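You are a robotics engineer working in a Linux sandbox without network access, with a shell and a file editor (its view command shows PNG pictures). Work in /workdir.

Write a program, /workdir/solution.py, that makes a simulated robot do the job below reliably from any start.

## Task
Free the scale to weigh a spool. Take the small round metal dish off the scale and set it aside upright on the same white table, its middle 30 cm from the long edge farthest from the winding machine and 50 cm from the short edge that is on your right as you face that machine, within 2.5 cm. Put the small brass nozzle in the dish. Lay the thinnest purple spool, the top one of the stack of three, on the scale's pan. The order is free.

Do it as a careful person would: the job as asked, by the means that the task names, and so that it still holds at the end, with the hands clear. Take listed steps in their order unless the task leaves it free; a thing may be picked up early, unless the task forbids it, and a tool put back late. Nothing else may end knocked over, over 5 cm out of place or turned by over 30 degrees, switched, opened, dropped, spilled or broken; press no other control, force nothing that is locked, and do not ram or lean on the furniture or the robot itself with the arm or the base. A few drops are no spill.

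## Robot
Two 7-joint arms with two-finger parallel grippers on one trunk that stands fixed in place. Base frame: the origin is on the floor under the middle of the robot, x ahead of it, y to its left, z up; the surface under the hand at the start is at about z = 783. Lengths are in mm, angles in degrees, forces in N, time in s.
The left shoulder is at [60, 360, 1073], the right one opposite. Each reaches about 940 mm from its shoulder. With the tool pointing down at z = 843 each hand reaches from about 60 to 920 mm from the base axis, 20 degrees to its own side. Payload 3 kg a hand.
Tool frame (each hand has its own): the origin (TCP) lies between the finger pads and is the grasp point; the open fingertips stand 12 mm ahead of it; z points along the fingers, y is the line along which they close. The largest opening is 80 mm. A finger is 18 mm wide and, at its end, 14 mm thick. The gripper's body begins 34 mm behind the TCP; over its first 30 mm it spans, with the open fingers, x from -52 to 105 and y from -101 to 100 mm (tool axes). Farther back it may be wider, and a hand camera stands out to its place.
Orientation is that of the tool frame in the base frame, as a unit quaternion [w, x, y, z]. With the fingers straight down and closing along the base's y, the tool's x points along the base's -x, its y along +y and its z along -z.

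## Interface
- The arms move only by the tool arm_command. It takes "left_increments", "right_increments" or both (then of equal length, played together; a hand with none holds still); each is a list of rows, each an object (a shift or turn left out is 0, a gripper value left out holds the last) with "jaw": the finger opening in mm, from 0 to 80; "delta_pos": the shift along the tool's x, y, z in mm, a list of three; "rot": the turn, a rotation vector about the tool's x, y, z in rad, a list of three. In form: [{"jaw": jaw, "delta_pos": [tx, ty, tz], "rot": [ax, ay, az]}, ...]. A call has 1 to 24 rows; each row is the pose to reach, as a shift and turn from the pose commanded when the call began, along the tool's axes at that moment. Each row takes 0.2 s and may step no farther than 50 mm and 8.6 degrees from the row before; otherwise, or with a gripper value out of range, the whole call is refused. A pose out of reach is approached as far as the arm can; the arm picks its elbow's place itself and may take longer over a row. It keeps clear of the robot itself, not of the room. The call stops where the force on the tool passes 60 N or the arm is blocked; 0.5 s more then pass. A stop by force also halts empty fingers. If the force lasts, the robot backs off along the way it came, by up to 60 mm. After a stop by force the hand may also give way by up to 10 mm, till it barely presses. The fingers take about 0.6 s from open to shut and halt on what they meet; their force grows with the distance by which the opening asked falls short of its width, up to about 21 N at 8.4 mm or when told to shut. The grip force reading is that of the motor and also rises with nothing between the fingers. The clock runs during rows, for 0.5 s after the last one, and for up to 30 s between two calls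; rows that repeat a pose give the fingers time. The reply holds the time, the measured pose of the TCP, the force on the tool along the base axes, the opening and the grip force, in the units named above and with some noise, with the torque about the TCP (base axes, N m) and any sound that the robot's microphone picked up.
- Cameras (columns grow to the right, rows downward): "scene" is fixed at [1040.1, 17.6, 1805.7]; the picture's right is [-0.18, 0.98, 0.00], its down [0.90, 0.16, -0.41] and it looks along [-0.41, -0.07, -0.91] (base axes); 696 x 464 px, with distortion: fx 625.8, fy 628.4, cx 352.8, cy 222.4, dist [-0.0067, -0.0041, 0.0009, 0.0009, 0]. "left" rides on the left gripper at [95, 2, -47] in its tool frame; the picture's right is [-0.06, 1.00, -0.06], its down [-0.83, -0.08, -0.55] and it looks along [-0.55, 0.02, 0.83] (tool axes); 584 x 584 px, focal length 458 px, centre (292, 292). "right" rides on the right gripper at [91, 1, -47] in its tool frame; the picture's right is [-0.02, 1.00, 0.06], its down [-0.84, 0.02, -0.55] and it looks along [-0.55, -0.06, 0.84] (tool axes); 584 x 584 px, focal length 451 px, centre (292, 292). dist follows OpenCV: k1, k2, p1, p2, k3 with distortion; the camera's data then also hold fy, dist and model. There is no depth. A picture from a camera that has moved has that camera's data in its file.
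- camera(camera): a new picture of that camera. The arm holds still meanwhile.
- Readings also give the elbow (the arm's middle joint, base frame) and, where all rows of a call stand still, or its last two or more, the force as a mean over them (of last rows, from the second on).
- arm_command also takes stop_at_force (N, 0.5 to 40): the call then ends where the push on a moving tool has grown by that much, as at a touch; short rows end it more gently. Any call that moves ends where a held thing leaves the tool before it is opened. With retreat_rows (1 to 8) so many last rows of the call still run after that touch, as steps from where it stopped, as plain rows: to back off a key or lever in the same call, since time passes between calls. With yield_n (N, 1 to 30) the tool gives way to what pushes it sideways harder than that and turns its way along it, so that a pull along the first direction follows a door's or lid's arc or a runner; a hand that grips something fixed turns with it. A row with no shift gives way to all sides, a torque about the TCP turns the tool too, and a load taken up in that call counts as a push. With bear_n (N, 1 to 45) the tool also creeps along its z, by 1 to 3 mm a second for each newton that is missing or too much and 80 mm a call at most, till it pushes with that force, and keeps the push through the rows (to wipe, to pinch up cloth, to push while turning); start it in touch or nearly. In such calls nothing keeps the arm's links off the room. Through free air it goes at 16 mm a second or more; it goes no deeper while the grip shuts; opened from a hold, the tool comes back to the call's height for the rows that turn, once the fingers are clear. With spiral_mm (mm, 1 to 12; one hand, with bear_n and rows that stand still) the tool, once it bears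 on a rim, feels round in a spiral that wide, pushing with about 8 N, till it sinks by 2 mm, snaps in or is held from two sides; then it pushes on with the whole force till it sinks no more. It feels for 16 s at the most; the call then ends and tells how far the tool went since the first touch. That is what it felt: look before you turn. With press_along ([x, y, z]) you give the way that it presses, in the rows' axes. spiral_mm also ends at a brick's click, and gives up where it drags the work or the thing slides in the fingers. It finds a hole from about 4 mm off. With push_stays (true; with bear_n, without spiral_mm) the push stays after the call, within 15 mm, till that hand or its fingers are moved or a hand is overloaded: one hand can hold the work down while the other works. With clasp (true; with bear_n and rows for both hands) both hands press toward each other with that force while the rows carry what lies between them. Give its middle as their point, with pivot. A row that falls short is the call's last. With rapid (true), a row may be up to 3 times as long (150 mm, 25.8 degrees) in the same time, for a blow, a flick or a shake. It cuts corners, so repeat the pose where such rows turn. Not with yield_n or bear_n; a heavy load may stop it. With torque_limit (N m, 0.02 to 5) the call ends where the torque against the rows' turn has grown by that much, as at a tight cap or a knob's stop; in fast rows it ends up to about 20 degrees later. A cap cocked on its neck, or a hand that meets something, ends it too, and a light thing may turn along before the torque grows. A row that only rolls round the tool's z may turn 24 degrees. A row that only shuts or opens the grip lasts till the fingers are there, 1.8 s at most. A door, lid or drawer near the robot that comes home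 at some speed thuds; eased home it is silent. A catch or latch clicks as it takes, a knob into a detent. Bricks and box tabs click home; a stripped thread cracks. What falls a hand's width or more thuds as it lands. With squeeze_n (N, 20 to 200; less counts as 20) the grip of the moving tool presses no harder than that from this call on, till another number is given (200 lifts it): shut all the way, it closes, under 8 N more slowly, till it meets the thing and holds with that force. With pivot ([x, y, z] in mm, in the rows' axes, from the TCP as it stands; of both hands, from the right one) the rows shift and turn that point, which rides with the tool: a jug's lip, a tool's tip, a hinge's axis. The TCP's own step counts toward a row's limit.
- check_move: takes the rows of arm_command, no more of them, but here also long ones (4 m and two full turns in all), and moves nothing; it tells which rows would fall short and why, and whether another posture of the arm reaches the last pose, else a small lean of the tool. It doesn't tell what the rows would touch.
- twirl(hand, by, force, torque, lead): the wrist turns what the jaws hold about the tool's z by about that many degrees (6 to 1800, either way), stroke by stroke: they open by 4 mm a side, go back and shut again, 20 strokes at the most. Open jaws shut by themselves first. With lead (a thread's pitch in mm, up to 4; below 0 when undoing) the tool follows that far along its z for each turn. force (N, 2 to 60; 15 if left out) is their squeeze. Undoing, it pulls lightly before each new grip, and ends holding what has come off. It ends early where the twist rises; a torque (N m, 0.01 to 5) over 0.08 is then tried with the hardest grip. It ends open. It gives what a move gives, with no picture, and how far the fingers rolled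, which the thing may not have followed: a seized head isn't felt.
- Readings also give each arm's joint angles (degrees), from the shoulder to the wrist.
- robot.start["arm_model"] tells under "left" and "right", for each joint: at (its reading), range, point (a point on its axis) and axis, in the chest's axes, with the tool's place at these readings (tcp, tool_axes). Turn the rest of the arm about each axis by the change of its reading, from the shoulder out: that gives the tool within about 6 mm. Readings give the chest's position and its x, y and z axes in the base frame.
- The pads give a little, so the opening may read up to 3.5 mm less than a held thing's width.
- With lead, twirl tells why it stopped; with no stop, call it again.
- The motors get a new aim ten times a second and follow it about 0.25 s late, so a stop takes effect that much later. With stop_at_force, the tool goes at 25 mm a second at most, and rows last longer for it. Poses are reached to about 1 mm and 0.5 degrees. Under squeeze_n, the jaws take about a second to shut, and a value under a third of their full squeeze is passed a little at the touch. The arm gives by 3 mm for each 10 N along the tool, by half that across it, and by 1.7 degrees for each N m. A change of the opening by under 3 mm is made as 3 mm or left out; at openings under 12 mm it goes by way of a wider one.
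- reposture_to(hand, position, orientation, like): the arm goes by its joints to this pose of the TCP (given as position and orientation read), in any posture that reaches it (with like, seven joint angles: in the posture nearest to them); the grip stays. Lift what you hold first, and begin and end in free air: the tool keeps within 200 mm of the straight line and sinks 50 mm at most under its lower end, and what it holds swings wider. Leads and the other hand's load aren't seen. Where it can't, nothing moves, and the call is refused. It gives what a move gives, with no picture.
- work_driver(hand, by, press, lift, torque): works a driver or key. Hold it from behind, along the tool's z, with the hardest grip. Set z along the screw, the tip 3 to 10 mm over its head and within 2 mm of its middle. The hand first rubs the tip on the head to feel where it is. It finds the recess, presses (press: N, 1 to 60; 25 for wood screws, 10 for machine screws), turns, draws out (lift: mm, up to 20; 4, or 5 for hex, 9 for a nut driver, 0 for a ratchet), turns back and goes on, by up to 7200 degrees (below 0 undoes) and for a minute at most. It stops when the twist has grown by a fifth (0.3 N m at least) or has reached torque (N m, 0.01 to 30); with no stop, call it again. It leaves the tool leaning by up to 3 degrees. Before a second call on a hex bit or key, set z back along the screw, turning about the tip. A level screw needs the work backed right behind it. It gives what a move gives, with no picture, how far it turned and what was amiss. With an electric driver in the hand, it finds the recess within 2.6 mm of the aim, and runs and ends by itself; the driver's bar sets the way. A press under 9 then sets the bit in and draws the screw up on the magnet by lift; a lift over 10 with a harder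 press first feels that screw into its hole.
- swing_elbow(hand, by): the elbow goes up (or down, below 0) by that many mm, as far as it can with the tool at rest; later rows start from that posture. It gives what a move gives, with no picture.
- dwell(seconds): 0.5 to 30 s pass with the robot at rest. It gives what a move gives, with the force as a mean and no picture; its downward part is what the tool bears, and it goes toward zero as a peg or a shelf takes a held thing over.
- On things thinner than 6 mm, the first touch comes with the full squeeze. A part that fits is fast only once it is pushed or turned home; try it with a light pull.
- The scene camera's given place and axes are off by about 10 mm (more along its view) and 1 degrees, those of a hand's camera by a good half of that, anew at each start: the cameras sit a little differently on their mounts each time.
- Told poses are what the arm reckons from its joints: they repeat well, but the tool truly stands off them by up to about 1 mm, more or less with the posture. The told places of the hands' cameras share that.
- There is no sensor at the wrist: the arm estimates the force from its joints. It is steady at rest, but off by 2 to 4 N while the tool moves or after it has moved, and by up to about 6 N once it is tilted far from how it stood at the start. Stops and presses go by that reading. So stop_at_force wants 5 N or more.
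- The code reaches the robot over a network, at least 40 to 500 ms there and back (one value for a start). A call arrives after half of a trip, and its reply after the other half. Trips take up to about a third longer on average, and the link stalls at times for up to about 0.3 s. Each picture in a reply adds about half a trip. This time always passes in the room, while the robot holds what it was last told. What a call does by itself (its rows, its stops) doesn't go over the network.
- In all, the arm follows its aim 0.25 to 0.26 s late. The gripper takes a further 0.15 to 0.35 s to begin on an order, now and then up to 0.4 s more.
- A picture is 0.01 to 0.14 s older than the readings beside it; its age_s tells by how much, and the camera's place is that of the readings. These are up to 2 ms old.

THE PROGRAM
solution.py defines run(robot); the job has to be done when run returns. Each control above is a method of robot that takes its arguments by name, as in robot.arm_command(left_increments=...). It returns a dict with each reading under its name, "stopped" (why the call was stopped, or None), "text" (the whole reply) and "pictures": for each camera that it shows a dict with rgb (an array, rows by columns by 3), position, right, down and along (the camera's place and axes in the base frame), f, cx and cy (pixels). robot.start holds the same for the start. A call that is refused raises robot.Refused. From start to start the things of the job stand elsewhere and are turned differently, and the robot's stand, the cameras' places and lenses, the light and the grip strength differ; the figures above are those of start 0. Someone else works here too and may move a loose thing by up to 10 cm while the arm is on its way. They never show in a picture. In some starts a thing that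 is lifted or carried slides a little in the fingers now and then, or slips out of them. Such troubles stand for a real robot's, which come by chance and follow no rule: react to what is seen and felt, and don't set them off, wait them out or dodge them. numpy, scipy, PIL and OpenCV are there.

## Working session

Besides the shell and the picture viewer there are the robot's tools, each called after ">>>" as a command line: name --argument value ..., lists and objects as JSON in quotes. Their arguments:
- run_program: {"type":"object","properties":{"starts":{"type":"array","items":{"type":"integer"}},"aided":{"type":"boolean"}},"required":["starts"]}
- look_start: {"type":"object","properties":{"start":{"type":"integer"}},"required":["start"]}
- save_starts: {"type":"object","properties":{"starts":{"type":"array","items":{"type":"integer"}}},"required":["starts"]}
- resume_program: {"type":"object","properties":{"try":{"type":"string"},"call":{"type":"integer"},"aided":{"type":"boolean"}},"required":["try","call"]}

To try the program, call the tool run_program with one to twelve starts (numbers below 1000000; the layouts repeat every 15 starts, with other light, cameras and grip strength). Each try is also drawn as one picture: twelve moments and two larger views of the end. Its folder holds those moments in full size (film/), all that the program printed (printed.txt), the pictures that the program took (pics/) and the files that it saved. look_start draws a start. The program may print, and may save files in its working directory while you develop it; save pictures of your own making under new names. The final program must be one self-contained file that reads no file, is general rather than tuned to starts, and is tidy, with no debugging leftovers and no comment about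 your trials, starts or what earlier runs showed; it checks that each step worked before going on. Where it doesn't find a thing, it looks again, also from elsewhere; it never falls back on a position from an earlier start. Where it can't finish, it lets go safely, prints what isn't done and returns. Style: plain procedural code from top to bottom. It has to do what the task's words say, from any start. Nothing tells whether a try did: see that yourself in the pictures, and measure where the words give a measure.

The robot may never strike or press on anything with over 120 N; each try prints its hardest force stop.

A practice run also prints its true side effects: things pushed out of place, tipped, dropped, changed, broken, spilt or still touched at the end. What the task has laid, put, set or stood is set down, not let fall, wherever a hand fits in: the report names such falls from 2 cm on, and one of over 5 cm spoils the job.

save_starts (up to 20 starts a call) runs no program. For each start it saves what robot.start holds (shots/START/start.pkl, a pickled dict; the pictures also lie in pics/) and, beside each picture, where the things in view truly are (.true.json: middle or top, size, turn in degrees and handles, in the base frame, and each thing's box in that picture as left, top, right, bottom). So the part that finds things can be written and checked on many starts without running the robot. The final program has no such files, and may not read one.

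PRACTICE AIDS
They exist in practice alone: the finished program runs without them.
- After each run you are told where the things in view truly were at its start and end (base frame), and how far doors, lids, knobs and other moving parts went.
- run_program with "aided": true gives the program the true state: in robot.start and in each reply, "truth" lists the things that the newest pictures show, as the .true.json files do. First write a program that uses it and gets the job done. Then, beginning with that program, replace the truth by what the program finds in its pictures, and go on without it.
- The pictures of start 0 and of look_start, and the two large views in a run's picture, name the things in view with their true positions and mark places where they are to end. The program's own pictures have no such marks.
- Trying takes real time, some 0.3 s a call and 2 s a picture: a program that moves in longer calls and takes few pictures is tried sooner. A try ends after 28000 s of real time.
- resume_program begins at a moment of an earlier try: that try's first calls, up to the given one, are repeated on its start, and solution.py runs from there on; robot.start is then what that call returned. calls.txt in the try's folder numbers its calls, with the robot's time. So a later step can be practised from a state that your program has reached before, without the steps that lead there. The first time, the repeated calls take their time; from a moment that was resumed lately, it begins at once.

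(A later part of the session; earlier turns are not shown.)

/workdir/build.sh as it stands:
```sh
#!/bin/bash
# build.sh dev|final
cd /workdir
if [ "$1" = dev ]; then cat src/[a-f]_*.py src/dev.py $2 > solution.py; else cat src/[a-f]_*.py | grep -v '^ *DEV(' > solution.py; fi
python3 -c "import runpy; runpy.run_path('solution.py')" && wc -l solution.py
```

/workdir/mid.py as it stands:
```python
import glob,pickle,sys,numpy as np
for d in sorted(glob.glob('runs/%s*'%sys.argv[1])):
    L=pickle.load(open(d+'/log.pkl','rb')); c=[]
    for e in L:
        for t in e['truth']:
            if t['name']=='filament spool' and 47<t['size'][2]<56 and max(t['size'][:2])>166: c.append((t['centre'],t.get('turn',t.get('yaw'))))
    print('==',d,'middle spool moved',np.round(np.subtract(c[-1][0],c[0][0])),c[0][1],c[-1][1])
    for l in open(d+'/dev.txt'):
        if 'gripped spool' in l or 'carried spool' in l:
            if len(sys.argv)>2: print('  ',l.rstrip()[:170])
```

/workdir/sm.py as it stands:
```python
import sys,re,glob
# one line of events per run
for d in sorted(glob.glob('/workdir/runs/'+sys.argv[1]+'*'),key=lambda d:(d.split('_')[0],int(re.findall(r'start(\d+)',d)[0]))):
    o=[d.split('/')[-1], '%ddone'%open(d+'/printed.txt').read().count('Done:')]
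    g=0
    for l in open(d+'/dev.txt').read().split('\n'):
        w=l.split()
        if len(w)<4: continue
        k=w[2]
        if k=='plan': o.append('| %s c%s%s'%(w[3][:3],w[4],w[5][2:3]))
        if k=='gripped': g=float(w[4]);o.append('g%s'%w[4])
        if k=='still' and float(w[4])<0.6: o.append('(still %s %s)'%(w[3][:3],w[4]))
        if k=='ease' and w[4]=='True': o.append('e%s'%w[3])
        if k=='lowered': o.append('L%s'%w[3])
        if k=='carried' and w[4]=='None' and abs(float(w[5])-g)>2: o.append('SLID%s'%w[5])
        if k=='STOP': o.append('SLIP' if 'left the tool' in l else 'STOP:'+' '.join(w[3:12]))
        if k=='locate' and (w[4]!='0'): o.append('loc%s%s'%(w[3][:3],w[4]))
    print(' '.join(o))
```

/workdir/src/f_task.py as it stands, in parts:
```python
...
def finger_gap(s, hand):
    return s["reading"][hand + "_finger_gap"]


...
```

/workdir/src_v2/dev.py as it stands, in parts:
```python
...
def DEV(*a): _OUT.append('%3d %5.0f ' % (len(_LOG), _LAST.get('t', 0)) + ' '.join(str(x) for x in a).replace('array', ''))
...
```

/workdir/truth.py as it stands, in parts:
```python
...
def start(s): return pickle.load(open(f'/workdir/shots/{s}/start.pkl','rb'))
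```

>>> run_program --starts '[1014,27,3,11,5,7,17,18]' --aided true

```text
start 1014: the program ran to its end; ended at 199 s after 107 calls; force stops 0; side effects: none; picture: runs/023_start1014/film.png
truly, at the start (base frame, mm): sample pan middle [839.0, 43.0, 879.0], turned 13.0 degrees; weighing table top top [646.0, -71.0, 773.0], turned -93.0 degrees; brass nozzle middle [769.0, -388.0, 790.0], turned -120.0 degrees; filament spool middle [589.0, -8.0, 909.0], turned 127.0 degrees; counting scale pan top [868.0, 57.0, 861.0], turned -13.0 degrees; filament spool middle [588.0, -4.0, 864.0], turned -129.0 degrees; filament spool middle [587.0, 2.0, 806.0], turned -98.0 degrees; work order middle [565.0, 340.0, 774.0], its own corners [[455.0, 405.0, 774.0], [466.0, 258.0, 774.0], [676.0, 274.0, 774.0], [664.0, 422.0, 775.0]], 100% lying open; counting scale middle [860.0, 21.0, 817.0], turned -13.0 degrees
truly, at the end (base frame, mm): sample pan middle [634.0, -216.0, 791.0], turned 13.0 degrees; weighing table top top [646.0, -71.0, 773.0], turned -93.0 degrees; brass nozzle middle [633.0, -217.0, 794.0], turned -113.0 degrees; filament spool middle [870.0, 58.0, 881.0], turned 130.0 degrees; counting scale pan top [868.0, 57.0, 861.0], turned -13.0 degrees; filament spool middle [571.0, -563.0, 806.0], turned -93.0 degrees; work order middle [565.0, 340.0, 774.0], its own corners [[455.0, 405.0, 774.0], [466.0, 258.0, 774.0], [676.0, 274.0, 774.0], [664.0, 422.0, 775.0]], 100% lying open
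truly, parts that move: counting scale tare key slides from 0 (shut) to 2 (open) mm: -0 at the start, -0 to -0 on the way, -0 at the end; line fifteen winder spindle turns from 0 (shut) to 360 (open) degrees: 0 at the start, 0 to 0 on the way, 0 at the end
Done: the dish set aside at its spot on the table
Done: the top spool laid on the scale's pan
Done: the nozzle put in the dish

start 27: the program ran to its end; ended at 189 s after 105 calls; force stops 0; side effects: none; picture: runs/023_start27/film.png
truly, at the start (base frame, mm): sample pan middle [928.0, 160.0, 877.0], turned 169.0 degrees; weighing table top top [663.0, 11.0, 772.0], turned -90.0 degrees; brass nozzle middle [833.0, -259.0, 789.0], turned 106.0 degrees; filament spool middle [582.0, 92.0, 908.0], turned -54.0 degrees; counting scale pan top [867.0, 162.0, 860.0], turned -7.0 degrees; filament spool middle [582.0, 95.0, 863.0], turned -167.0 degrees; cleaning rag middle [521.0, -197.0, 772.0], its own corners [[432.0, -98.0, 772.0], [464.0, -313.0, 772.0], [604.0, -295.0, 772.0], [571.0, -80.0, 772.0]], 100% lying open; filament spool middle [576.0, 88.0, 805.0], turned -86.0 degrees; marker pen middle [795.0, -135.0, 781.0], turned 6.0 degrees; work order middle [555.0, 416.0, 772.0], its own corners [[441.0, 474.0, 772.0], [462.0, 327.0, 772.0], [670.0, 358.0, 772.0], [649.0, 504.0, 773.0]], 100% lying open; filament spool middle [621.0, -485.0, 805.0], turned -90.0 degrees
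truly, at the end (base frame, mm): sample pan middle [657.0, -134.0, 789.0], turned -176.0 degrees; weighing table top top [663.0, 11.0, 772.0], turned -90.0 degrees; brass nozzle middle [658.0, -136.0, 792.0], turned 106.0 degrees; filament spool middle [871.0, 159.0, 880.0], turned -56.0 degrees; counting scale pan top [867.0, 162.0, 860.0], turned -7.0 degrees; filament spool middle [621.0, -485.0, 805.0], turned -90.0 degrees; work order middle [555.0, 416.0, 772.0], its own corners [[441.0, 474.0, 772.0], [462.0, 327.0, 772.0], [670.0, 358.0, 772.0], [649.0, 504.0, 773.0]], 100% lying open
truly, parts that move: counting scale tare key slides from 0 (shut) to 2 (open) mm: -0 at the start, -0 to -0 on the way, -0 at the end; line fifteen winder spindle turns from 0 (shut) to 360 (open) degrees: 0 at the start, 0 to 0 on the way, 0 at the end
Done: the dish set aside at its spot on the table
Done: the top spool laid on the scale's pan
Done: the nozzle put in the dish

start 3: the program ran to its end; ended at 246 s after 137 calls; force stops 0; side effects: none; picture: runs/023_start3/film.png
truly, at the start (base frame, mm): sample pan middle [854.0, 65.0, 894.0], turned -86.0 degrees; weighing table top top [648.0, -32.0, 788.0], turned -91.0 degrees; brass nozzle middle [730.0, -325.0, 805.0], turned -43.0 degrees; filament spool middle [580.0, 61.0, 924.0], turned 148.0 degrees; counting scale pan top [859.0, 102.0, 876.0], turned -14.0 degrees; filament spool middle [579.0, 65.0, 879.0], turned -141.0 degrees; filament spool middle [578.0, 53.0, 821.0], turned -90.0 degrees; cleaning rag middle [501.0, -236.0, 789.0], its own corners [[414.0, -135.0, 789.0], [441.0, -350.0, 789.0], [580.0, -336.0, 789.0], [554.0, -121.0, 789.0]], 100% lying open
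truly, at the end (base frame, mm): sample pan middle [640.0, -179.0, 806.0], turned 14.0 degrees; weighing table top top [648.0, -32.0, 788.0], turned -91.0 degrees; brass nozzle middle [638.0, -179.0, 809.0], turned -41.0 degrees; filament spool middle [858.0, 102.0, 896.0], turned 148.0 degrees; counting scale pan top [859.0, 102.0, 876.0], turned -14.0 degrees; filament spool middle [592.0, -527.0, 821.0], turned -91.0 degrees; work order middle [551.0, 375.0, 789.0], its own corners [[438.0, 437.0, 788.0], [456.0, 290.0, 788.0], [664.0, 314.0, 789.0], [647.0, 461.0, 790.0]], 100% lying open
truly, parts that move: counting scale tare key slides from 0 (shut) to 2 (open) mm: -0 at the start, -0 to -0 on the way, -0 at the end; line fifteen winder clamp lever turns from 0 (shut) to 70 (open) degrees: 0 at the start, 0 to 0 on the way, 0 at the end
Done: the dish set aside at its spot on the table
Done: the top spool laid on the scale's pan
Done: the nozzle put in the dish

start 11: the program ran to its end; ended at 200 s after 107 calls; force stops 0; side effects: none; picture: runs/023_start11/film.png
truly, at the start (base frame, mm): sample pan middle [843.0, -16.0, 890.0], turned 17.0 degrees; weighing table top top [624.0, -88.0, 784.0], turned -95.0 degrees; brass nozzle middle [788.0, -576.0, 801.0], turned 46.0 degrees; filament spool middle [550.0, -12.0, 920.0], turned -174.0 degrees; counting scale pan top [836.0, 38.0, 872.0], turned -18.0 degrees; filament spool middle [553.0, -11.0, 875.0], turned -27.0 degrees; filament spool middle [547.0, -13.0, 817.0], turned -110.0 degrees; counting scale middle [825.0, 4.0, 828.0], turned -18.0 degrees; cleaning rag middle [463.0, -281.0, 785.0], its own corners [[384.0, -174.0, 785.0], [394.0, -391.0, 785.0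], [535.0, -387.0, 785.0], [524.0, -170.0, 785.0]], 100% lying open; work order middle [558.0, 325.0, 785.0], its own corners [[450.0, 394.0, 785.0], [456.0, 246.0, 785.0], [666.0, 255.0, 785.0], [659.0, 403.0, 786.0]], 100% lying open; filament spool middle [533.0, -578.0, 817.0], turned -95.0 degrees
truly, at the end (base frame, mm): sample pan middle [607.0, -232.0, 802.0], turned 29.0 degrees; weighing table top top [624.0, -88.0, 784.0], turned -95.0 degrees; brass nozzle middle [607.0, -233.0, 805.0], turned 46.0 degrees; filament spool middle [837.0, 37.0, 892.0], turned -174.0 degrees; counting scale pan top [836.0, 38.0, 872.0], turned -18.0 degrees; filament spool middle [533.0, -578.0, 817.0], turned -95.0 degrees; work order middle [558.0, 325.0, 785.0], its own corners [[450.0, 394.0, 785.0], [456.0, 246.0, 785.0], [666.0, 255.0, 785.0], [659.0, 403.0, 786.0]], 100% lying open; cleaning rag middle [463.0, -281.0, 785.0], its own corners [[384.0, -174.0, 785.0], [394.0, -391.0, 785.0], [535.0, -387.0, 785.0], [524.0, -170.0, 785.0]], 100% lying open
truly, parts that move: counting scale tare key slides from 0 (shut) to 2 (open) mm: -0 at the start, -0 to -0 on the way, -0 at the end
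Done: the dish set aside at its spot on the table
Done: the top spool laid on the scale's pan
Done: the nozzle put in the dish

start 5: the program ran to its end; ended at 224 s after 120 calls; force stops 0; side effects: none; picture: runs/023_start5/film.png
truly, at the start (base frame, mm): sample pan middle [799.0, 237.0, 892.0], turned 24.0 degrees; weighing table top top [635.0, 31.0, 786.0], turned -85.0 degrees; brass nozzle middle [814.0, -410.0, 803.0], turned -54.0 degrees; filament spool middle [561.0, 103.0, 922.0], turned 151.0 degrees; counting scale pan top [818.0, 177.0, 874.0], turned -7.0 degrees; filament spool middle [554.0, 102.0, 877.0], turned 132.0 degrees; marker pen middle [781.0, -144.0, 795.0], turned -71.0 degrees; cleaning rag middle [512.0, -189.0, 787.0], its own corners [[414.0, -98.0, 787.0], [465.0, -309.0, 787.0], [602.0, -279.0, 787.0], [551.0, -68.0, 787.0]], 100% lying open; filament spool middle [543.0, 97.0, 819.0], turned -92.0 degrees; filament spool middle [636.0, -467.0, 819.0], turned -85.0 degrees; counting scale tare key middle [869.0, 20.0, 839.0], slid to -0.0 (shut 0.0, open 2.0)
truly, at the end (base frame, mm): sample pan middle [641.0, -115.0, 804.0], turned 44.0 degrees; weighing table top top [635.0, 31.0, 786.0], turned -85.0 degrees; brass nozzle middle [643.0, -116.0, 807.0], turned -33.0 degrees; filament spool middle [821.0, 179.0, 894.0], turned 156.0 degrees; counting scale pan top [818.0, 177.0, 874.0], turned -7.0 degrees; work order middle [492.0, 425.0, 786.0], its own corners [[373.0, 472.0, 786.0], [407.0, 328.0, 786.0], [612.0, 377.0, 786.0], [578.0, 521.0, 787.0]], 100% lying open; filament spool middle [636.0, -467.0, 819.0], turned -85.0 degrees
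truly, parts that move: counting scale tare key slides from 0 (shut) to 2 (open) mm: -0 at the start, -0 to -0 on the way, -0 at the end; line fifteen winder length dial turns from 0 (shut) to 100 (open) degrees: 100 at the start, 100 to 100 on the way, 100 at the end; line fifteen winder clamp lever turns from 0 (shut) to 70 (open) degrees: 0 at the start, 0 to 0 on the way, 0 at the end
Done: the dish set aside at its spot on the table
Done: the top spool laid on the scale's pan
Done: the nozzle put in the dish

start 7: the program ran to its end; ended at 214 s after 107 calls; force stops 0; side effects: none; picture: runs/023_start7/film.png
truly, at the start (base frame, mm): sample pan middle [901.0, 170.0, 878.0], turned -117.0 degrees; weighing table top top [649.0, 57.0, 772.0], turned -90.0 degrees; brass nozzle middle [861.0, -216.0, 789.0], turned -132.0 degrees; filament spool middle [567.0, 121.0, 908.0], turned -40.0 degrees; counting scale pan top [843.0, 189.0, 860.0], turned -16.0 degrees; filament spool middle [565.0, 120.0, 863.0], turned 80.0 degrees; filament spool middle [567.0, 126.0, 805.0], turned -93.0 degrees; work order middle [541.0, 462.0, 772.0], its own corners [[426.0, 519.0, 772.0], [448.0, 373.0, 772.0], [656.0, 404.0, 772.0], [634.0, 550.0, 773.0]], 100% lying open; cleaning rag middle [508.0, -151.0, 773.0], its own corners [[419.0, -52.0, 773.0], [452.0, -267.0, 773.0], [591.0, -249.0, 773.0], [558.0, -34.0, 773.0]], 100% lying open
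truly, at the end (base frame, mm): sample pan middle [643.0, -88.0, 790.0], turned -72.0 degrees; weighing table top top [649.0, 57.0, 772.0], turned -90.0 degrees; brass nozzle middle [646.0, -87.0, 793.0], turned -129.0 degrees; filament spool middle [844.0, 187.0, 880.0], turned -40.0 degrees; counting scale pan top [843.0, 189.0, 860.0], turned -16.0 degrees; work order middle [541.0, 462.0, 772.0], its own corners [[426.0, 519.0, 772.0], [448.0, 373.0, 772.0], [656.0, 404.0, 772.0], [634.0, 550.0, 773.0]], 100% lying open; filament spool middle [608.0, -439.0, 805.0], turned -90.0 degrees
truly, parts that move: counting scale tare key slides from 0 (shut) to 2 (open) mm: -0 at the start, -0 to -0 on the way, -0 at the end; line fifteen winder clamp lever turns from 0 (shut) to 70 (open) degrees: 0 at the start, 0 to 0 on the way, 0 at the end; line fifteen winder reset button slides from 0 (shut) to 4 (open) mm: -0 at the start, -0 to -0 on the way, -0 at the end; line fifteen winder spindle turns from 0 (shut) to 360 (open) degrees: 0 at the start, 0 to 0 on the way, 0 at the end
Done: the dish set aside at its spot on the table
Done: the top spool laid on the scale's pan
Done: the nozzle put in the dish

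start 17: the program ran to its end; ended at 214 s after 107 calls; force stops 0; side effects: none; picture: runs/023_start17/film.png
truly, at the start (base frame, mm): sample pan middle [804.0, 18.0, 894.0], turned -118.0 degrees; weighing table top top [648.0, -73.0, 789.0], turned -97.0 degrees; brass nozzle middle [780.0, -360.0, 806.0], turned -34.0 degrees; filament spool middle [592.0, 14.0, 925.0], turned -77.0 degrees; counting scale pan top [873.0, 49.0, 877.0], turned -21.0 degrees; filament spool middle [589.0, 14.0, 880.0], turned -143.0 degrees; filament spool middle [583.0, 12.0, 822.0], turned -87.0 degrees; work order middle [592.0, 342.0, 789.0], its own corners [[485.0, 414.0, 789.0], [488.0, 266.0, 789.0], [698.0, 270.0, 789.0], [695.0, 418.0, 790.0]], 100% lying open; cleaning rag middle [482.0, -261.0, 789.0], its own corners [[406.0, -152.0, 790.0], [411.0, -369.0, 790.0], [551.0, -369.0, 790.0], [546.0, -152.0, 790.0]], 100% lying open
truly, at the end (base frame, mm): sample pan middle [626.0, -214.0, 806.0], turned -117.0 degrees; weighing table top top [648.0, -73.0, 789.0], turned -97.0 degrees; brass nozzle middle [625.0, -215.0, 809.0], turned -35.0 degrees; filament spool middle [865.0, 47.0, 897.0], turned -77.0 degrees; counting scale pan top [873.0, 49.0, 877.0], turned -21.0 degrees; filament spool middle [544.0, -560.0, 822.0], turned -97.0 degrees; work order middle [592.0, 342.0, 789.0], its own corners [[485.0, 414.0, 789.0], [488.0, 266.0, 789.0], [698.0, 270.0, 789.0], [695.0, 418.0, 790.0]], 100% lying open
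truly, parts that move: counting scale tare key slides from 0 (shut) to 2 (open) mm: -0 at the start, -0 to -0 on the way, -0 at the end; line fifteen winder spindle turns from 0 (shut) to 360 (open) degrees: 0 at the start, 0 to 0 on the way, 0 at the end
Done: the dish set aside at its spot on the table
Done: the top spool laid on the scale's pan
Done: the nozzle put in the dish

start 18: the program ran to its end; ended at 213 s after 119 calls; force stops 0; side effects: none; picture: runs/023_start18/film.png
truly, at the start (base frame, mm): sample pan middle [854.0, 65.0, 894.0], turned -86.0 degrees; weighing table top top [648.0, -32.0, 788.0], turned -91.0 degrees; brass nozzle middle [730.0, -325.0, 805.0], turned -43.0 degrees; filament spool middle [580.0, 61.0, 924.0], turned 148.0 degrees; counting scale pan top [859.0, 102.0, 876.0], turned -14.0 degrees; filament spool middle [579.0, 65.0, 879.0], turned -141.0 degrees; cleaning rag middle [501.0, -236.0, 789.0], its own corners [[414.0, -135.0, 789.0], [441.0, -350.0, 789.0], [580.0, -336.0, 789.0], [554.0, -121.0, 789.0]], 100% lying open; filament spool middle [578.0, 53.0, 821.0], turned -90.0 degrees; filament spool middle [592.0, -527.0, 821.0], turned -91.0 degrees
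truly, at the end (base frame, mm): sample pan middle [642.0, -179.0, 806.0], turned -72.0 degrees; weighing table top top [648.0, -32.0, 788.0], turned -91.0 degrees; brass nozzle middle [642.0, -178.0, 809.0], turned -43.0 degrees; filament spool middle [860.0, 98.0, 896.0], turned 151.0 degrees; counting scale pan top [859.0, 102.0, 876.0], turned -14.0 degrees; filament spool middle [592.0, -527.0, 821.0], turned -91.0 degrees; work order middle [551.0, 375.0, 789.0], its own corners [[438.0, 437.0, 788.0], [456.0, 290.0, 788.0], [664.0, 314.0, 789.0], [647.0, 461.0, 790.0]], 100% lying open
truly, parts that move: counting scale tare key slides from 0 (shut) to 2 (open) mm: -0 at the start, -0 to -0 on the way, -0 at the end; line fifteen winder clamp lever turns from 0 (shut) to 70 (open) degrees: 0 at the start, 0 to 0 on the way, 0 at the end; line fifteen winder emergency stop knob slides from 0 (shut) to 14 (open) mm: 0 at the start, 0 to 0 on the way, 0 at the end; line fifteen winder reset button slides from 0 (shut) to 4 (open) mm: -0 at the start, -0 to -0 on the way, -0 at the end; line fifteen winder start button slides from 0 (shut) to 4 (open) mm: -0 at the start, -0 to -0 on the way, -0 at the end
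Done: the dish set aside at its spot on the table
Done: the top spool laid on the scale's pan
Done: the nozzle put in the dish
```

```bash
cd /workdir && python3 sm.py 023; python3 mid.py 023 v
```

```text
023_start3 3done | dis c0.07l g4.5 SLIP locdis1 | dis c0.49l (still dis 0.09) locdis1 | dis c0.32l g4.5 L-0.3 | spo c0.11l g56.8 e4.6 L-0.5 | noz c1.59r g31.0 e6.6 L1.6
023_start5 3done | dis c0.0l (still dis 0.07) locdis1 | dis c0.18l g4.4 e5.4 L0.3 | spo c0.0l g56.2 e5.5 L0.5 | noz c1.34r g31.2 e6.4 L1.3
023_start7 3done | dis c0.41l g3.1 e5.4 L0.4 | spo c0.0l g56.3 e3.8 L-1.2 | noz c2.25r g30.8 e9.6 L4.6
023_start11 3done | dis c0.67r g4.4 e4.8 L-0.4 | spo c0.69l g54.6 e6.1 L1.1 | noz c0.68r g30.7 e6.6 L1.4
023_start17 3done | dis c0.5r g4.6 e5.0 L-0.1 | spo c2.39l g57.8 e4.7 L-0.3 | noz c0.7r g30.8 e6.9 L1.9
023_start18 3done | dis c0.11l g3.2 e6.1 L1.1 | spo c0.18l g56.3 e8.2 L3.2 | noz c1.27r (still noz -0.76) locnoz1 | noz c1.54r g30.7 e6.0 L0.8
023_start27 3done | dis c1.73l g4.3 L0.5 | spo c0.0l g56.0 e3.9 L-1.1 | noz c0.74r g30.4 e6.5 L1.4
023_start1014 3done | dis c0.68l g4.2 L-1.5 | spo c0.85l g56.0 e5.5 L0.4 | noz c0.92r g31.0 e7.1 L2.1
== runs/023_start1014 middle spool moved [0. 0. 0.] -129.0 -128.0
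    23   112 gripped spool 56.0 23.7
    23   113 carried spool None 56.0 [562.7  39.3 928.5] [-0.4, 1.1, -7.2]
    23   114 carried spool None 56.0 [590.1  45.1 929.9] [-1.2, 0.3, -5.5]
    23   116 carried spool None 56.0 [627.   53.9 928.8] [0.8, -0.3, -6.1]
    23   117 carried spool None 56.0 [665.3  62.4 929.7] [-1.6, -0.3, -6.1]
    23   118 carried spool None 56.0 [695.2  70.1 928.8] [-1.4, 1.7, -6.3]
    23   120 carried spool None 56.0 [731.9  77.8 929.9] [-0.2, 0.5, -5.9]
    23   121 carried spool None 56.0 [766.7  86.3 903.6] [-0.8, 0.2, -6.0]
    23   123 carried spool None 56.0 [840.  102.3 902.6] [-0.8, 1.5, -6.3]
== runs/023_start11 middle spool moved [0. 0. 0.] -27.0 -27.0
    23   109 gripped spool 54.6 36.4
    23   110 carried spool None 54.6 [505.   14.3 940.7] [2.2, -1.0, -6.8]
    23   112 carried spool None 54.6 [540.5  21.3 941.2] [1.9, -0.5, -6.8]
    23   113 carried spool None 54.6 [577.8  27.2 942.1] [1.9, 0.2, -6.4]
    23   114 carried spool None 54.6 [609.6  33.4 940.6] [0.9, -1.1, -6.2]
    23   115 carried spool None 54.6 [646.   38.7 942. ] [1.9, -2.1, -7.4]
    23   117 carried spool None 54.6 [681.6  45.7 940.9] [1.8, -0.2, -7.2]
    23   118 carried spool None 54.6 [715.   51.  913.7] [0.7, -0.6, -5.4]
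    23   120 carried spool None 54.6 [790.3  65.2 913.8] [2.2, -0.2, -6.0]
== runs/023_start17 middle spool moved [0. 0. 0.] -143.0 -143.0
    23   121 gripped spool 57.8 41.7
    23   123 carried spool None 57.8 [564.2  62.6 947.1] [0.7, 1.1, -7.3]
    23   124 carried spool None 57.8 [584.6  65.  947. ] [-0.8, 1.1, -7.6]
    23   126 carried spool None 57.8 [622.6  69.  948.3] [0.0, 0.6, -6.3]
    23   127 carried spool None 57.8 [654.3  73.  946.3] [-0.3, 0.6, -6.8]
    23   128 carried spool None 57.8 [691.8  77.4 947.9] [-0.2, 0.9, -7.3]
    23   130 carried spool None 57.8 [727.8  81.8 946.3] [-0.8, 0.0, -7.1]
    23   131 carried spool None 57.8 [760.5  86.1 938.8] [-0.5, 1.6, -5.9]
    23   134 carried spool None 57.8 [838.   95.2 920.6] [0.2, 0.2, -6.4]
== runs/023_start18 middle spool moved [0. 0. 0.] -141.0 -141.0
    23   104 gripped spool 56.3 65.1
    23   106 carried spool None 56.3 [529.7  76.  948.4] [-1.0, 0.1, -5.0]
    23   108 carried spool None 54.5 [557.6  78.2 949.5] [-1.0, 1.4, -5.0] SLID
    23   109 carried spool None 54.5 [596.2  84.2 969. ] [-0.6, -0.3, -4.7] SLID
    23   110 carried spool None 54.5 [627.   89.6 969.3] [-1.4, 0.8, -4.7] SLID
    23   112 carried spool None 54.5 [663.4  94.7 969.5] [-1.2, -0.6, -4.3] SLID
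    23   113 carried spool None 54.5 [695.9  99.2 968.9] [-1.6, 0.1, -5.0] SLID
    23   114 carried spool None 54.5 [732.6 104.8 951.9] [-0.4, 0.6, -5.3] SLID
    23   117 carried spool None 54.5 [808.1 115.8 940.4] [-1.3, -0.4, -5.5] SLID
== runs/023_start27 middle spool moved [0. 0. 0.] -167.0 -167.0
    23    99 gripped spool 56.0 47.5
    23   101 carried spool None 56.0 [529.3 106.4 930. ] [0.5, 0.0, -6.7]
    23   102 carried spool None 56.0 [572.1 116.9 930.9] [0.6, -2.9, -5.6]
    23   103 carried spool None 56.0 [602.4 124.2 930. ] [0.1, -2.4, -7.2]
    23   104 carried spool None 56.0 [640.5 133.  930.6] [-0.1, -1.6, -5.9]
    23   105 carried spool None 56.0 [670.7 140.1 929.7] [-1.9, -0.4, -7.0]
    23   107 carried spool None 56.0 [706.7 148.3 930.5] [0.2, -3.6, -7.3]
    23   108 carried spool None 56.0 [742.9 157.3 902.4] [-0.9, -0.1, -5.7]
    23   110 carried spool None 56.0 [816.  174.9 904.1] [-0.1, -0.4, -7.3]
== runs/023_start3 middle spool moved [-1.  0.  0.] -141.0 -141.0
    33   155 gripped spool 56.8 37.3
    33   157 carried spool None 56.8 [527.4  75.  946.7] [0.1, -0.5, -6.8]
    33   158 carried spool None 56.8 [555.2  79.9 946.4] [-0.2, -1.1, -6.0]
    33   159 carried spool None 56.8 [593.   84.7 947.9] [-1.7, -1.6, -6.3]
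    33   160 carried spool None 56.8 [624.5  89.5 946.4] [-1.9, -0.3, -7.0]
    33   161 carried spool None 56.8 [661.1  94.9 947.1] [-0.4, -0.8, -5.7]
    33   162 carried spool None 56.8 [693.8 100.1 946.1] [-0.5, -1.1, -6.3]
    33   164 carried spool None 56.8 [730.1 104.2 929.1] [-2.0, -0.1, -5.4]
    33   166 carried spool None 56.8 [805.9 115.1 920.3] [0.5, -1.9, -6.6]
== runs/023_start5 middle spool moved [0. 0. 0.] 132.0 132.0
    28   136 gripped spool 56.2 22.9
    28   138 carried spool None 56.2 [533.  150.3 942.7] [0.8, 0.6, -6.9]
    28   139 carried spool None 56.2 [546.1 154.6 943.1] [0.3, 1.3, -6.9]
    28   140 carried spool None 56.2 [582.8 164.8 943.1] [0.5, -0.2, -6.7]
    28   141 carried spool None 56.2 [613.6 173.9 943.1] [1.4, 0.3, -6.9]
    28   143 carried spool None 54.6 [648.1 183.7 940.9] [1.3, 0.2, -7.3] SLID
    28   144 carried spool None 54.6 [683.6 194.1 964.9] [0.9, 0.5, -6.4] SLID
    28   145 carried spool None 54.6 [716.1 203.2 962.2] [1.2, 0.5, -6.8] SLID
    28   147 carried spool None 54.6 [789.3 224.1 934.8] [0.7, 0.4, -7.1] SLID
== runs/023_start7 middle spool moved [0. 0. 0.] 80.0 80.0
    23   117 gripped spool 56.3 31.6
    23   119 carried spool None 56.3 [551.6 175.4 929.2] [1.9, -1.5, -9.5]
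    23   120 carried spool None 56.3 [579.9 181.6 930.8] [0.5, 0.6, -6.2]
    23   121 carried spool None 56.3 [617.  190.6 930.3] [0.9, -1.0, -5.4]
    23   123 carried spool None 56.3 [648.3 198.5 931. ] [-1.6, -1.1, -6.8]
    23   124 carried spool None 56.3 [684.9 206.8 930.7] [-2.0, -0.4, -5.5]
    23   126 carried spool None 56.3 [720.4 215.  930.3] [-0.4, -1.1, -6.3]
    23   127 carried spool None 56.3 [755.8 223.1 905.2] [1.0, -1.5, -5.7]
    23   129 carried spool None 56.3 [827.8 241.5 902.6] [0.6, 0.0, -5.7]
```

```bash
cd /workdir && cat > x_slide.py <<'E'

# practice only: loosen the grip for a moment in one leg of the spool's way
_cmd2, _N = command, [0]
def command(s, hand, rows, **o):
    f = sys._getframe(2)
    if f.f_code.co_name == 'carry' and f.f_locals['name'] == 'spool':
        _N[0] += 1
        if _N[0] == 3 + int(abs(s['robot'].start['pictures']['scene']['position'][0]) * 10) % 3:
            DEV('STOP', 'TESTSLIDE', _N[0])
            rows[0]['jaw'] = finger_gap(s, hand) + 4; rows[1]['jaw'] = 0.0
    return _cmd2(s, hand, rows, **o)
E
./build.sh dev x_slide.py
```

```text
1297 solution.py
```

>>> run_program --starts '[1014,0,1,2,4,6,8,10]' --aided true

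```text
start 1014: the program ran to its end; ended at 281 s after 146 calls; force stops 0; side effects: none; picture: runs/024_start1014/film.png
truly, at the start (base frame, mm): sample pan middle [839.0, 43.0, 879.0], turned 13.0 degrees; weighing table top top [646.0, -71.0, 773.0], turned -93.0 degrees; brass nozzle middle [769.0, -388.0, 790.0], turned -120.0 degrees; filament spool middle [589.0, -8.0, 909.0], turned 127.0 degrees; counting scale pan top [868.0, 57.0, 861.0], turned -13.0 degrees; filament spool middle [588.0, -4.0, 864.0], turned -129.0 degrees; filament spool middle [587.0, 2.0, 806.0], turned -98.0 degrees; work order middle [565.0, 340.0, 774.0], its own corners [[455.0, 405.0, 774.0], [466.0, 258.0, 774.0], [676.0, 274.0, 774.0], [664.0, 422.0, 775.0]], 100% lying open; counting scale middle [860.0, 21.0, 817.0], turned -13.0 degrees
truly, at the end (base frame, mm): sample pan middle [635.0, -217.0, 791.0], turned 12.0 degrees; weighing table top top [646.0, -71.0, 773.0], turned -93.0 degrees; brass nozzle middle [631.0, -215.0, 794.0], turned -111.0 degrees; filament spool middle [871.0, 59.0, 881.0], turned 132.0 degrees; counting scale pan top [868.0, 57.0, 861.0], turned -13.0 degrees; filament spool middle [571.0, -563.0, 806.0], turned -93.0 degrees; work order middle [565.0, 340.0, 774.0], its own corners [[455.0, 405.0, 774.0], [466.0, 258.0, 774.0], [676.0, 274.0, 774.0], [664.0, 422.0, 775.0]], 100% lying open
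truly, parts that move: counting scale tare key slides from 0 (shut) to 2 (open) mm: -0 at the start, -0 to -0 on the way, -0 at the end; line fifteen winder spindle turns from 0 (shut) to 360 (open) degrees: 0 at the start, 0 to 0 on the way, 0 at the end
Done: the dish set aside at its spot on the table
Done: the top spool laid on the scale's pan
Done: the nozzle put in the dish

start 0: the program ran to its end; ended at 202 s after 110 calls; force stops 0; side effects: none; picture: runs/024_start0/film.png
truly, at the start (base frame, mm): sample pan middle [811.0, 167.0, 889.0], turned 130.0 degrees; weighing table top top [672.0, 60.0, 783.0], turned -88.0 degrees; brass nozzle middle [869.0, -293.0, 800.0], turned 30.0 degrees; filament spool middle [585.0, 140.0, 919.0], turned -22.0 degrees; counting scale pan top [880.0, 203.0, 871.0], turned -13.0 degrees; filament spool middle [585.0, 144.0, 874.0], turned -84.0 degrees; filament spool middle [590.0, 141.0, 816.0], turned -97.0 degrees; work order middle [554.0, 461.0, 783.0], its own corners [[438.0, 516.0, 783.0], [463.0, 371.0, 783.0], [670.0, 406.0, 783.0], [645.0, 552.0, 784.0]], 100% lying open; cleaning rag middle [535.0, -152.0, 784.0], its own corners [[444.0, -55.0, 784.0], [481.0, -269.0, 784.0], [620.0, -248.0, 784.0], [583.0, -34.0, 784.0]], 100% lying open
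truly, at the end (base frame, mm): sample pan middle [670.0, -84.0, 801.0], turned 132.0 degrees; weighing table top top [672.0, 60.0, 783.0], turned -88.0 degrees; brass nozzle middle [677.0, -84.0, 804.0], turned 28.0 degrees; filament spool middle [885.0, 210.0, 891.0], turned -23.0 degrees; counting scale pan top [880.0, 203.0, 871.0], turned -13.0 degrees; work order middle [554.0, 461.0, 783.0], its own corners [[438.0, 516.0, 783.0], [463.0, 371.0, 783.0], [670.0, 406.0, 783.0], [645.0, 552.0, 784.0]], 100% lying open; filament spool middle [642.0, -438.0, 816.0], turned -88.0 degrees
truly, parts that move: counting scale tare key slides from 0 (shut) to 2 (open) mm: -0 at the start, -0 to -0 on the way, -0 at the end
Done: the dish set aside at its spot on the table
Done: the top spool laid on the scale's pan
Done: the nozzle put in the dish

start 1: the program ran to its end; ended at 222 s after 108 calls; force stops 0; side effects: none; picture: runs/024_start1/film.png
truly, at the start (base frame, mm): sample pan middle [911.0, 211.0, 880.0], turned 109.0 degrees; weighing table top top [657.0, 18.0, 775.0], turned -91.0 degrees; brass nozzle middle [696.0, -343.0, 792.0], turned -146.0 degrees; filament spool middle [575.0, 95.0, 911.0], turned -4.0 degrees; counting scale pan top [863.0, 158.0, 863.0], turned -11.0 degrees; cleaning rag middle [512.0, -188.0, 775.0], its own corners [[424.0, -87.0, 776.0], [453.0, -303.0, 776.0], [592.0, -287.0, 776.0], [564.0, -72.0, 776.0]], 100% lying open; filament spool middle [573.0, 89.0, 866.0], turned -130.0 degrees; filament spool middle [606.0, -477.0, 808.0], turned -91.0 degrees; filament spool middle [573.0, 82.0, 808.0], turned -77.0 degrees
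truly, at the end (base frame, mm): sample pan middle [651.0, -126.0, 792.0], turned 140.0 degrees; weighing table top top [657.0, 18.0, 775.0], turned -91.0 degrees; brass nozzle middle [651.0, -129.0, 795.0], turned -145.0 degrees; filament spool middle [864.0, 156.0, 883.0], turned -4.0 degrees; counting scale pan top [863.0, 158.0, 863.0], turned -11.0 degrees; filament spool middle [606.0, -477.0, 808.0], turned -91.0 degrees; work order middle [556.0, 424.0, 775.0], its own corners [[442.0, 484.0, 775.0], [461.0, 337.0, 775.0], [669.0, 364.0, 775.0], [650.0, 511.0, 776.0]], 100% lying open
truly, parts that move: line fifteen winder clamp lever turns from 0 (shut) to 70 (open) degrees: 0 at the start, 0 to 0 on the way, 0 at the end; counting scale tare key slides from 0 (shut) to 2 (open) mm: -0 at the start, -0 to -0 on the way, -0 at the end
Done: the dish set aside at its spot on the table
Done: the top spool laid on the scale's pan
Done: the nozzle put in the dish

start 2: the program ran to its end; ended at 248 s after 134 calls; force stops 0; side effects: none; picture: runs/024_start2/film.png
truly, at the start (base frame, mm): sample pan middle [804.0, 18.0, 894.0], turned -118.0 degrees; weighing table top top [648.0, -73.0, 789.0], turned -97.0 degrees; brass nozzle middle [780.0, -360.0, 806.0], turned -34.0 degrees; filament spool middle [592.0, 14.0, 925.0], turned -77.0 degrees; counting scale pan top [873.0, 49.0, 877.0], turned -21.0 degrees; filament spool middle [589.0, 14.0, 880.0], turned -143.0 degrees; filament spool middle [583.0, 12.0, 822.0], turned -87.0 degrees; work order middle [592.0, 342.0, 789.0], its own corners [[485.0, 414.0, 789.0], [488.0, 266.0, 789.0], [698.0, 270.0, 789.0], [695.0, 418.0, 790.0]], 100% lying open; counting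 scale middle [860.0, 15.0, 833.0], turned -21.0 degrees
truly, at the end (base frame, mm): sample pan middle [626.0, -215.0, 806.0], turned -101.0 degrees; weighing table top top [648.0, -73.0, 789.0], turned -97.0 degrees; brass nozzle middle [624.0, -217.0, 809.0], turned -49.0 degrees; filament spool middle [873.0, 50.0, 897.0], turned -74.0 degrees; counting scale pan top [873.0, 49.0, 877.0], turned -21.0 degrees; filament spool middle [544.0, -560.0, 822.0], turned -97.0 degrees; work order middle [592.0, 342.0, 789.0], its own corners [[485.0, 414.0, 789.0], [488.0, 266.0, 789.0], [698.0, 270.0, 789.0], [695.0, 418.0, 790.0]], 100% lying open
truly, parts that move: counting scale tare key slides from 0 (shut) to 2 (open) mm: -0 at the start, -0 to -0 on the way, -0 at the end
Done: the dish set aside at its spot on the table
Done: the top spool laid on the scale's pan
Done: the nozzle put in the dish

start 4: the program ran to its end; ended at 200 s after 105 calls; force stops 0; side effects: none; picture: runs/024_start4/film.png
truly, at the start (base frame, mm): sample pan middle [923.0, 81.0, 892.0], turned -171.0 degrees; weighing table top top [671.0, -84.0, 786.0], turned -96.0 degrees; brass nozzle middle [749.0, -472.0, 803.0], turned 164.0 degrees; filament spool middle [588.0, -26.0, 922.0], turned -108.0 degrees; counting scale pan top [857.0, 24.0, 874.0], turned -9.0 degrees; filament spool middle [585.0, -21.0, 877.0], turned 64.0 degrees; cleaning rag middle [509.0, -277.0, 787.0], its own corners [[431.0, -169.0, 787.0], [441.0, -386.0, 787.0], [581.0, -383.0, 787.0], [571.0, -166.0, 787.0]], 100% lying open; filament spool middle [584.0, -6.0, 819.0], turned -115.0 degrees; marker pen middle [776.0, -335.0, 796.0], turned -69.0 degrees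; work order middle [606.0, 329.0, 787.0], its own corners [[498.0, 398.0, 787.0], [504.0, 251.0, 787.0], [714.0, 260.0, 787.0], [708.0, 407.0, 788.0]], 100% lying open; filament spool middle [579.0, -574.0, 819.0], turned -96.0 degrees
truly, at the end (base frame, mm): sample pan middle [657.0, -226.0, 804.0], turned -156.0 degrees; weighing table top top [671.0, -84.0, 786.0], turned -96.0 degrees; brass nozzle middle [656.0, -228.0, 807.0], turned 165.0 degrees; filament spool middle [857.0, 22.0, 894.0], turned -109.0 degrees; counting scale pan top [857.0, 24.0, 874.0], turned -9.0 degrees; filament spool middle [579.0, -574.0, 819.0], turned -96.0 degrees
truly, parts that move: counting scale tare key slides from 0 (shut) to 2 (open) mm: -0 at the start, -0 to -0 on the way, -0 at the end; line fifteen winder clamp lever turns from 0 (shut) to 70 (open) degrees: 0 at the start, 0 to 0 on the way, 0 at the end; line fifteen winder reset button slides from 0 (shut) to 4 (open) mm: -0 at the start, -0 to -0 on the way, -0 at the end
Done: the dish set aside at its spot on the table
Done: the top spool laid on the scale's pan
Done: the nozzle put in the dish

start 6: the program ran to its end; ended at 211 s after 106 calls; force stops 0; side effects: none; picture: runs/024_start6/film.png
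truly, at the start (base frame, mm): sample pan middle [916.0, 179.0, 879.0], turned -177.0 degrees; weighing table top top [713.0, 39.0, 773.0], turned -91.0 degrees; brass nozzle middle [819.0, -393.0, 790.0], turned -73.0 degrees; filament spool middle [603.0, 117.0, 909.0], turned -63.0 degrees; counting scale pan top [882.0, 189.0, 861.0], turned -11.0 degrees; filament spool middle [602.0, 114.0, 864.0], turned -179.0 degrees; work order middle [614.0, 446.0, 773.0], its own corners [[500.0, 506.0, 773.0], [519.0, 359.0, 773.0], [727.0, 385.0, 773.0], [709.0, 532.0, 774.0]], 100% lying open; filament spool middle [612.0, 119.0, 806.0], turned -109.0 degrees; cleaning rag middle [568.0, -166.0, 774.0], its own corners [[481.0, -66.0, 774.0], [509.0, -281.0, 774.0], [649.0, -266.0, 774.0], [620.0, -50.0, 774.0]], 100% lying open; filament spool middle [662.0, -456.0, 806.0], turned -91.0 degrees; counting scale middle [875.0, 154.0, 817.0], turned -11.0 degrees
truly, at the end (base frame, mm): sample pan middle [708.0, -105.0, 791.0], turned -177.0 degrees; weighing table top top [713.0, 39.0, 773.0], turned -91.0 degrees; brass nozzle middle [706.0, -104.0, 794.0], turned -72.0 degrees; filament spool middle [882.0, 188.0, 881.0], turned -63.0 degrees; counting scale pan top [882.0, 189.0, 861.0], turned -11.0 degrees; filament spool middle [662.0, -456.0, 806.0], turned -91.0 degrees; work order middle [614.0, 446.0, 773.0], its own corners [[500.0, 506.0, 773.0], [519.0, 359.0, 773.0], [727.0, 385.0, 773.0], [709.0, 532.0, 774.0]], 100% lying open
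truly, parts that move: counting scale tare key slides from 0 (shut) to 2 (open) mm: -0 at the start, -0 to -0 on the way, -0 at the end; line fifteen winder clamp lever turns from 0 (shut) to 70 (open) degrees: 0 at the start, 0 to 0 on the way, 0 at the end; line fifteen winder length dial turns from 0 (shut) to 100 (open) degrees: 100 at the start, 100 to 100 on the way, 100 at the end
Done: the dish set aside at its spot on the table
Done: the top spool laid on the scale's pan
Done: the nozzle put in the dish

start 8: the program ran to its end; ended at 200 s after 120 calls; force stops 0; side effects: none; picture: runs/024_start8/film.png
truly, at the start (base frame, mm): sample pan middle [772.0, 222.0, 880.0], turned 23.0 degrees; weighing table top top [666.0, 75.0, 775.0], turned -85.0 degrees; brass nozzle middle [872.0, -212.0, 792.0], turned -71.0 degrees; filament spool middle [552.0, 145.0, 911.0], turned -14.0 degrees; counting scale pan top [802.0, 223.0, 863.0], turned 5.0 degrees; filament spool middle [551.0, 153.0, 866.0], turned 102.0 degrees; cleaning rag middle [542.0, -144.0, 775.0], its own corners [[445.0, -53.0, 775.0], [494.0, -264.0, 775.0], [632.0, -235.0, 775.0], [582.0, -24.0, 775.0]], 100% lying open; work order middle [526.0, 469.0, 775.0], its own corners [[407.0, 518.0, 775.0], [440.0, 373.0, 775.0], [645.0, 421.0, 775.0], [612.0, 565.0, 776.0]], 100% lying open; filament spool middle [550.0, 138.0, 808.0], turned -89.0 degrees
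truly, at the end (base frame, mm): sample pan middle [672.0, -70.0, 792.0], turned 23.0 degrees; weighing table top top [666.0, 75.0, 775.0], turned -85.0 degrees; brass nozzle middle [677.0, -70.0, 795.0], turned -54.0 degrees; filament spool middle [807.0, 225.0, 883.0], turned -9.0 degrees; counting scale pan top [802.0, 223.0, 863.0], turned 5.0 degrees; work order middle [526.0, 469.0, 775.0], its own corners [[407.0, 518.0, 775.0], [440.0, 373.0, 775.0], [645.0, 421.0, 775.0], [612.0, 565.0, 776.0]], 100% lying open; filament spool middle [664.0, -423.0, 808.0], turned -85.0 degrees
truly, parts that move: counting scale tare key slides from 0 (shut) to 2 (open) mm: -0 at the start, -0 to -0 on the way, -0 at the end; line fifteen winder clamp lever turns from 0 (shut) to 70 (open) degrees: 0 at the start, 0 to 0 on the way, 0 at the end; line fifteen winder spindle turns from 0 (shut) to 360 (open) degrees: 0 at the start, 0 to 0 on the way, 0 at the end
Done: the dish set aside at its spot on the table
Done: the top spool laid on the scale's pan
Done: the nozzle put in the dish

start 10: the program ran to its end; ended at 183 s after 105 calls; force stops 0; side effects: none; picture: runs/024_start10/film.png
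truly, at the start (base frame, mm): sample pan middle [833.0, 139.0, 891.0], turned 2.0 degrees; weighing table top top [709.0, -33.0, 786.0], turned -94.0 degrees; brass nozzle middle [905.0, -278.0, 802.0], turned -131.0 degrees; filament spool middle [614.0, 36.0, 921.0], turned 98.0 degrees; counting scale pan top [875.0, 96.0, 873.0], turned -14.0 degrees; filament spool middle [610.0, 36.0, 876.0], turned -165.0 degrees; work order middle [630.0, 378.0, 786.0], its own corners [[520.0, 444.0, 786.0], [531.0, 296.0, 786.0], [740.0, 312.0, 786.0], [729.0, 460.0, 787.0]], 100% lying open; cleaning rag middle [553.0, -231.0, 786.0], its own corners [[472.0, -126.0, 786.0], [489.0, -342.0, 786.0], [629.0, -334.0, 786.0], [611.0, -118.0, 786.0]], 100% lying open; filament spool middle [618.0, 40.0, 818.0], turned -108.0 degrees
truly, at the end (base frame, mm): sample pan middle [693.0, -177.0, 803.0], turned -25.0 degrees; weighing table top top [709.0, -33.0, 786.0], turned -94.0 degrees; brass nozzle middle [697.0, -180.0, 806.0], turned -155.0 degrees; filament spool middle [872.0, 98.0, 893.0], turned 102.0 degrees; counting scale pan top [875.0, 96.0, 873.0], turned -14.0 degrees; filament spool middle [633.0, -525.0, 818.0], turned -94.0 degrees; work order middle [630.0, 378.0, 786.0], its own corners [[520.0, 444.0, 786.0], [531.0, 296.0, 786.0], [740.0, 312.0, 786.0], [729.0, 460.0, 787.0]], 100% lying open
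truly, parts that move: counting scale tare key slides from 0 (shut) to 2 (open) mm: -0 at the start, -0 to -0 on the way, -0 at the end
Done: the dish set aside at its spot on the table
Done: the top spool laid on the scale's pan
Done: the nozzle put in the dish
```

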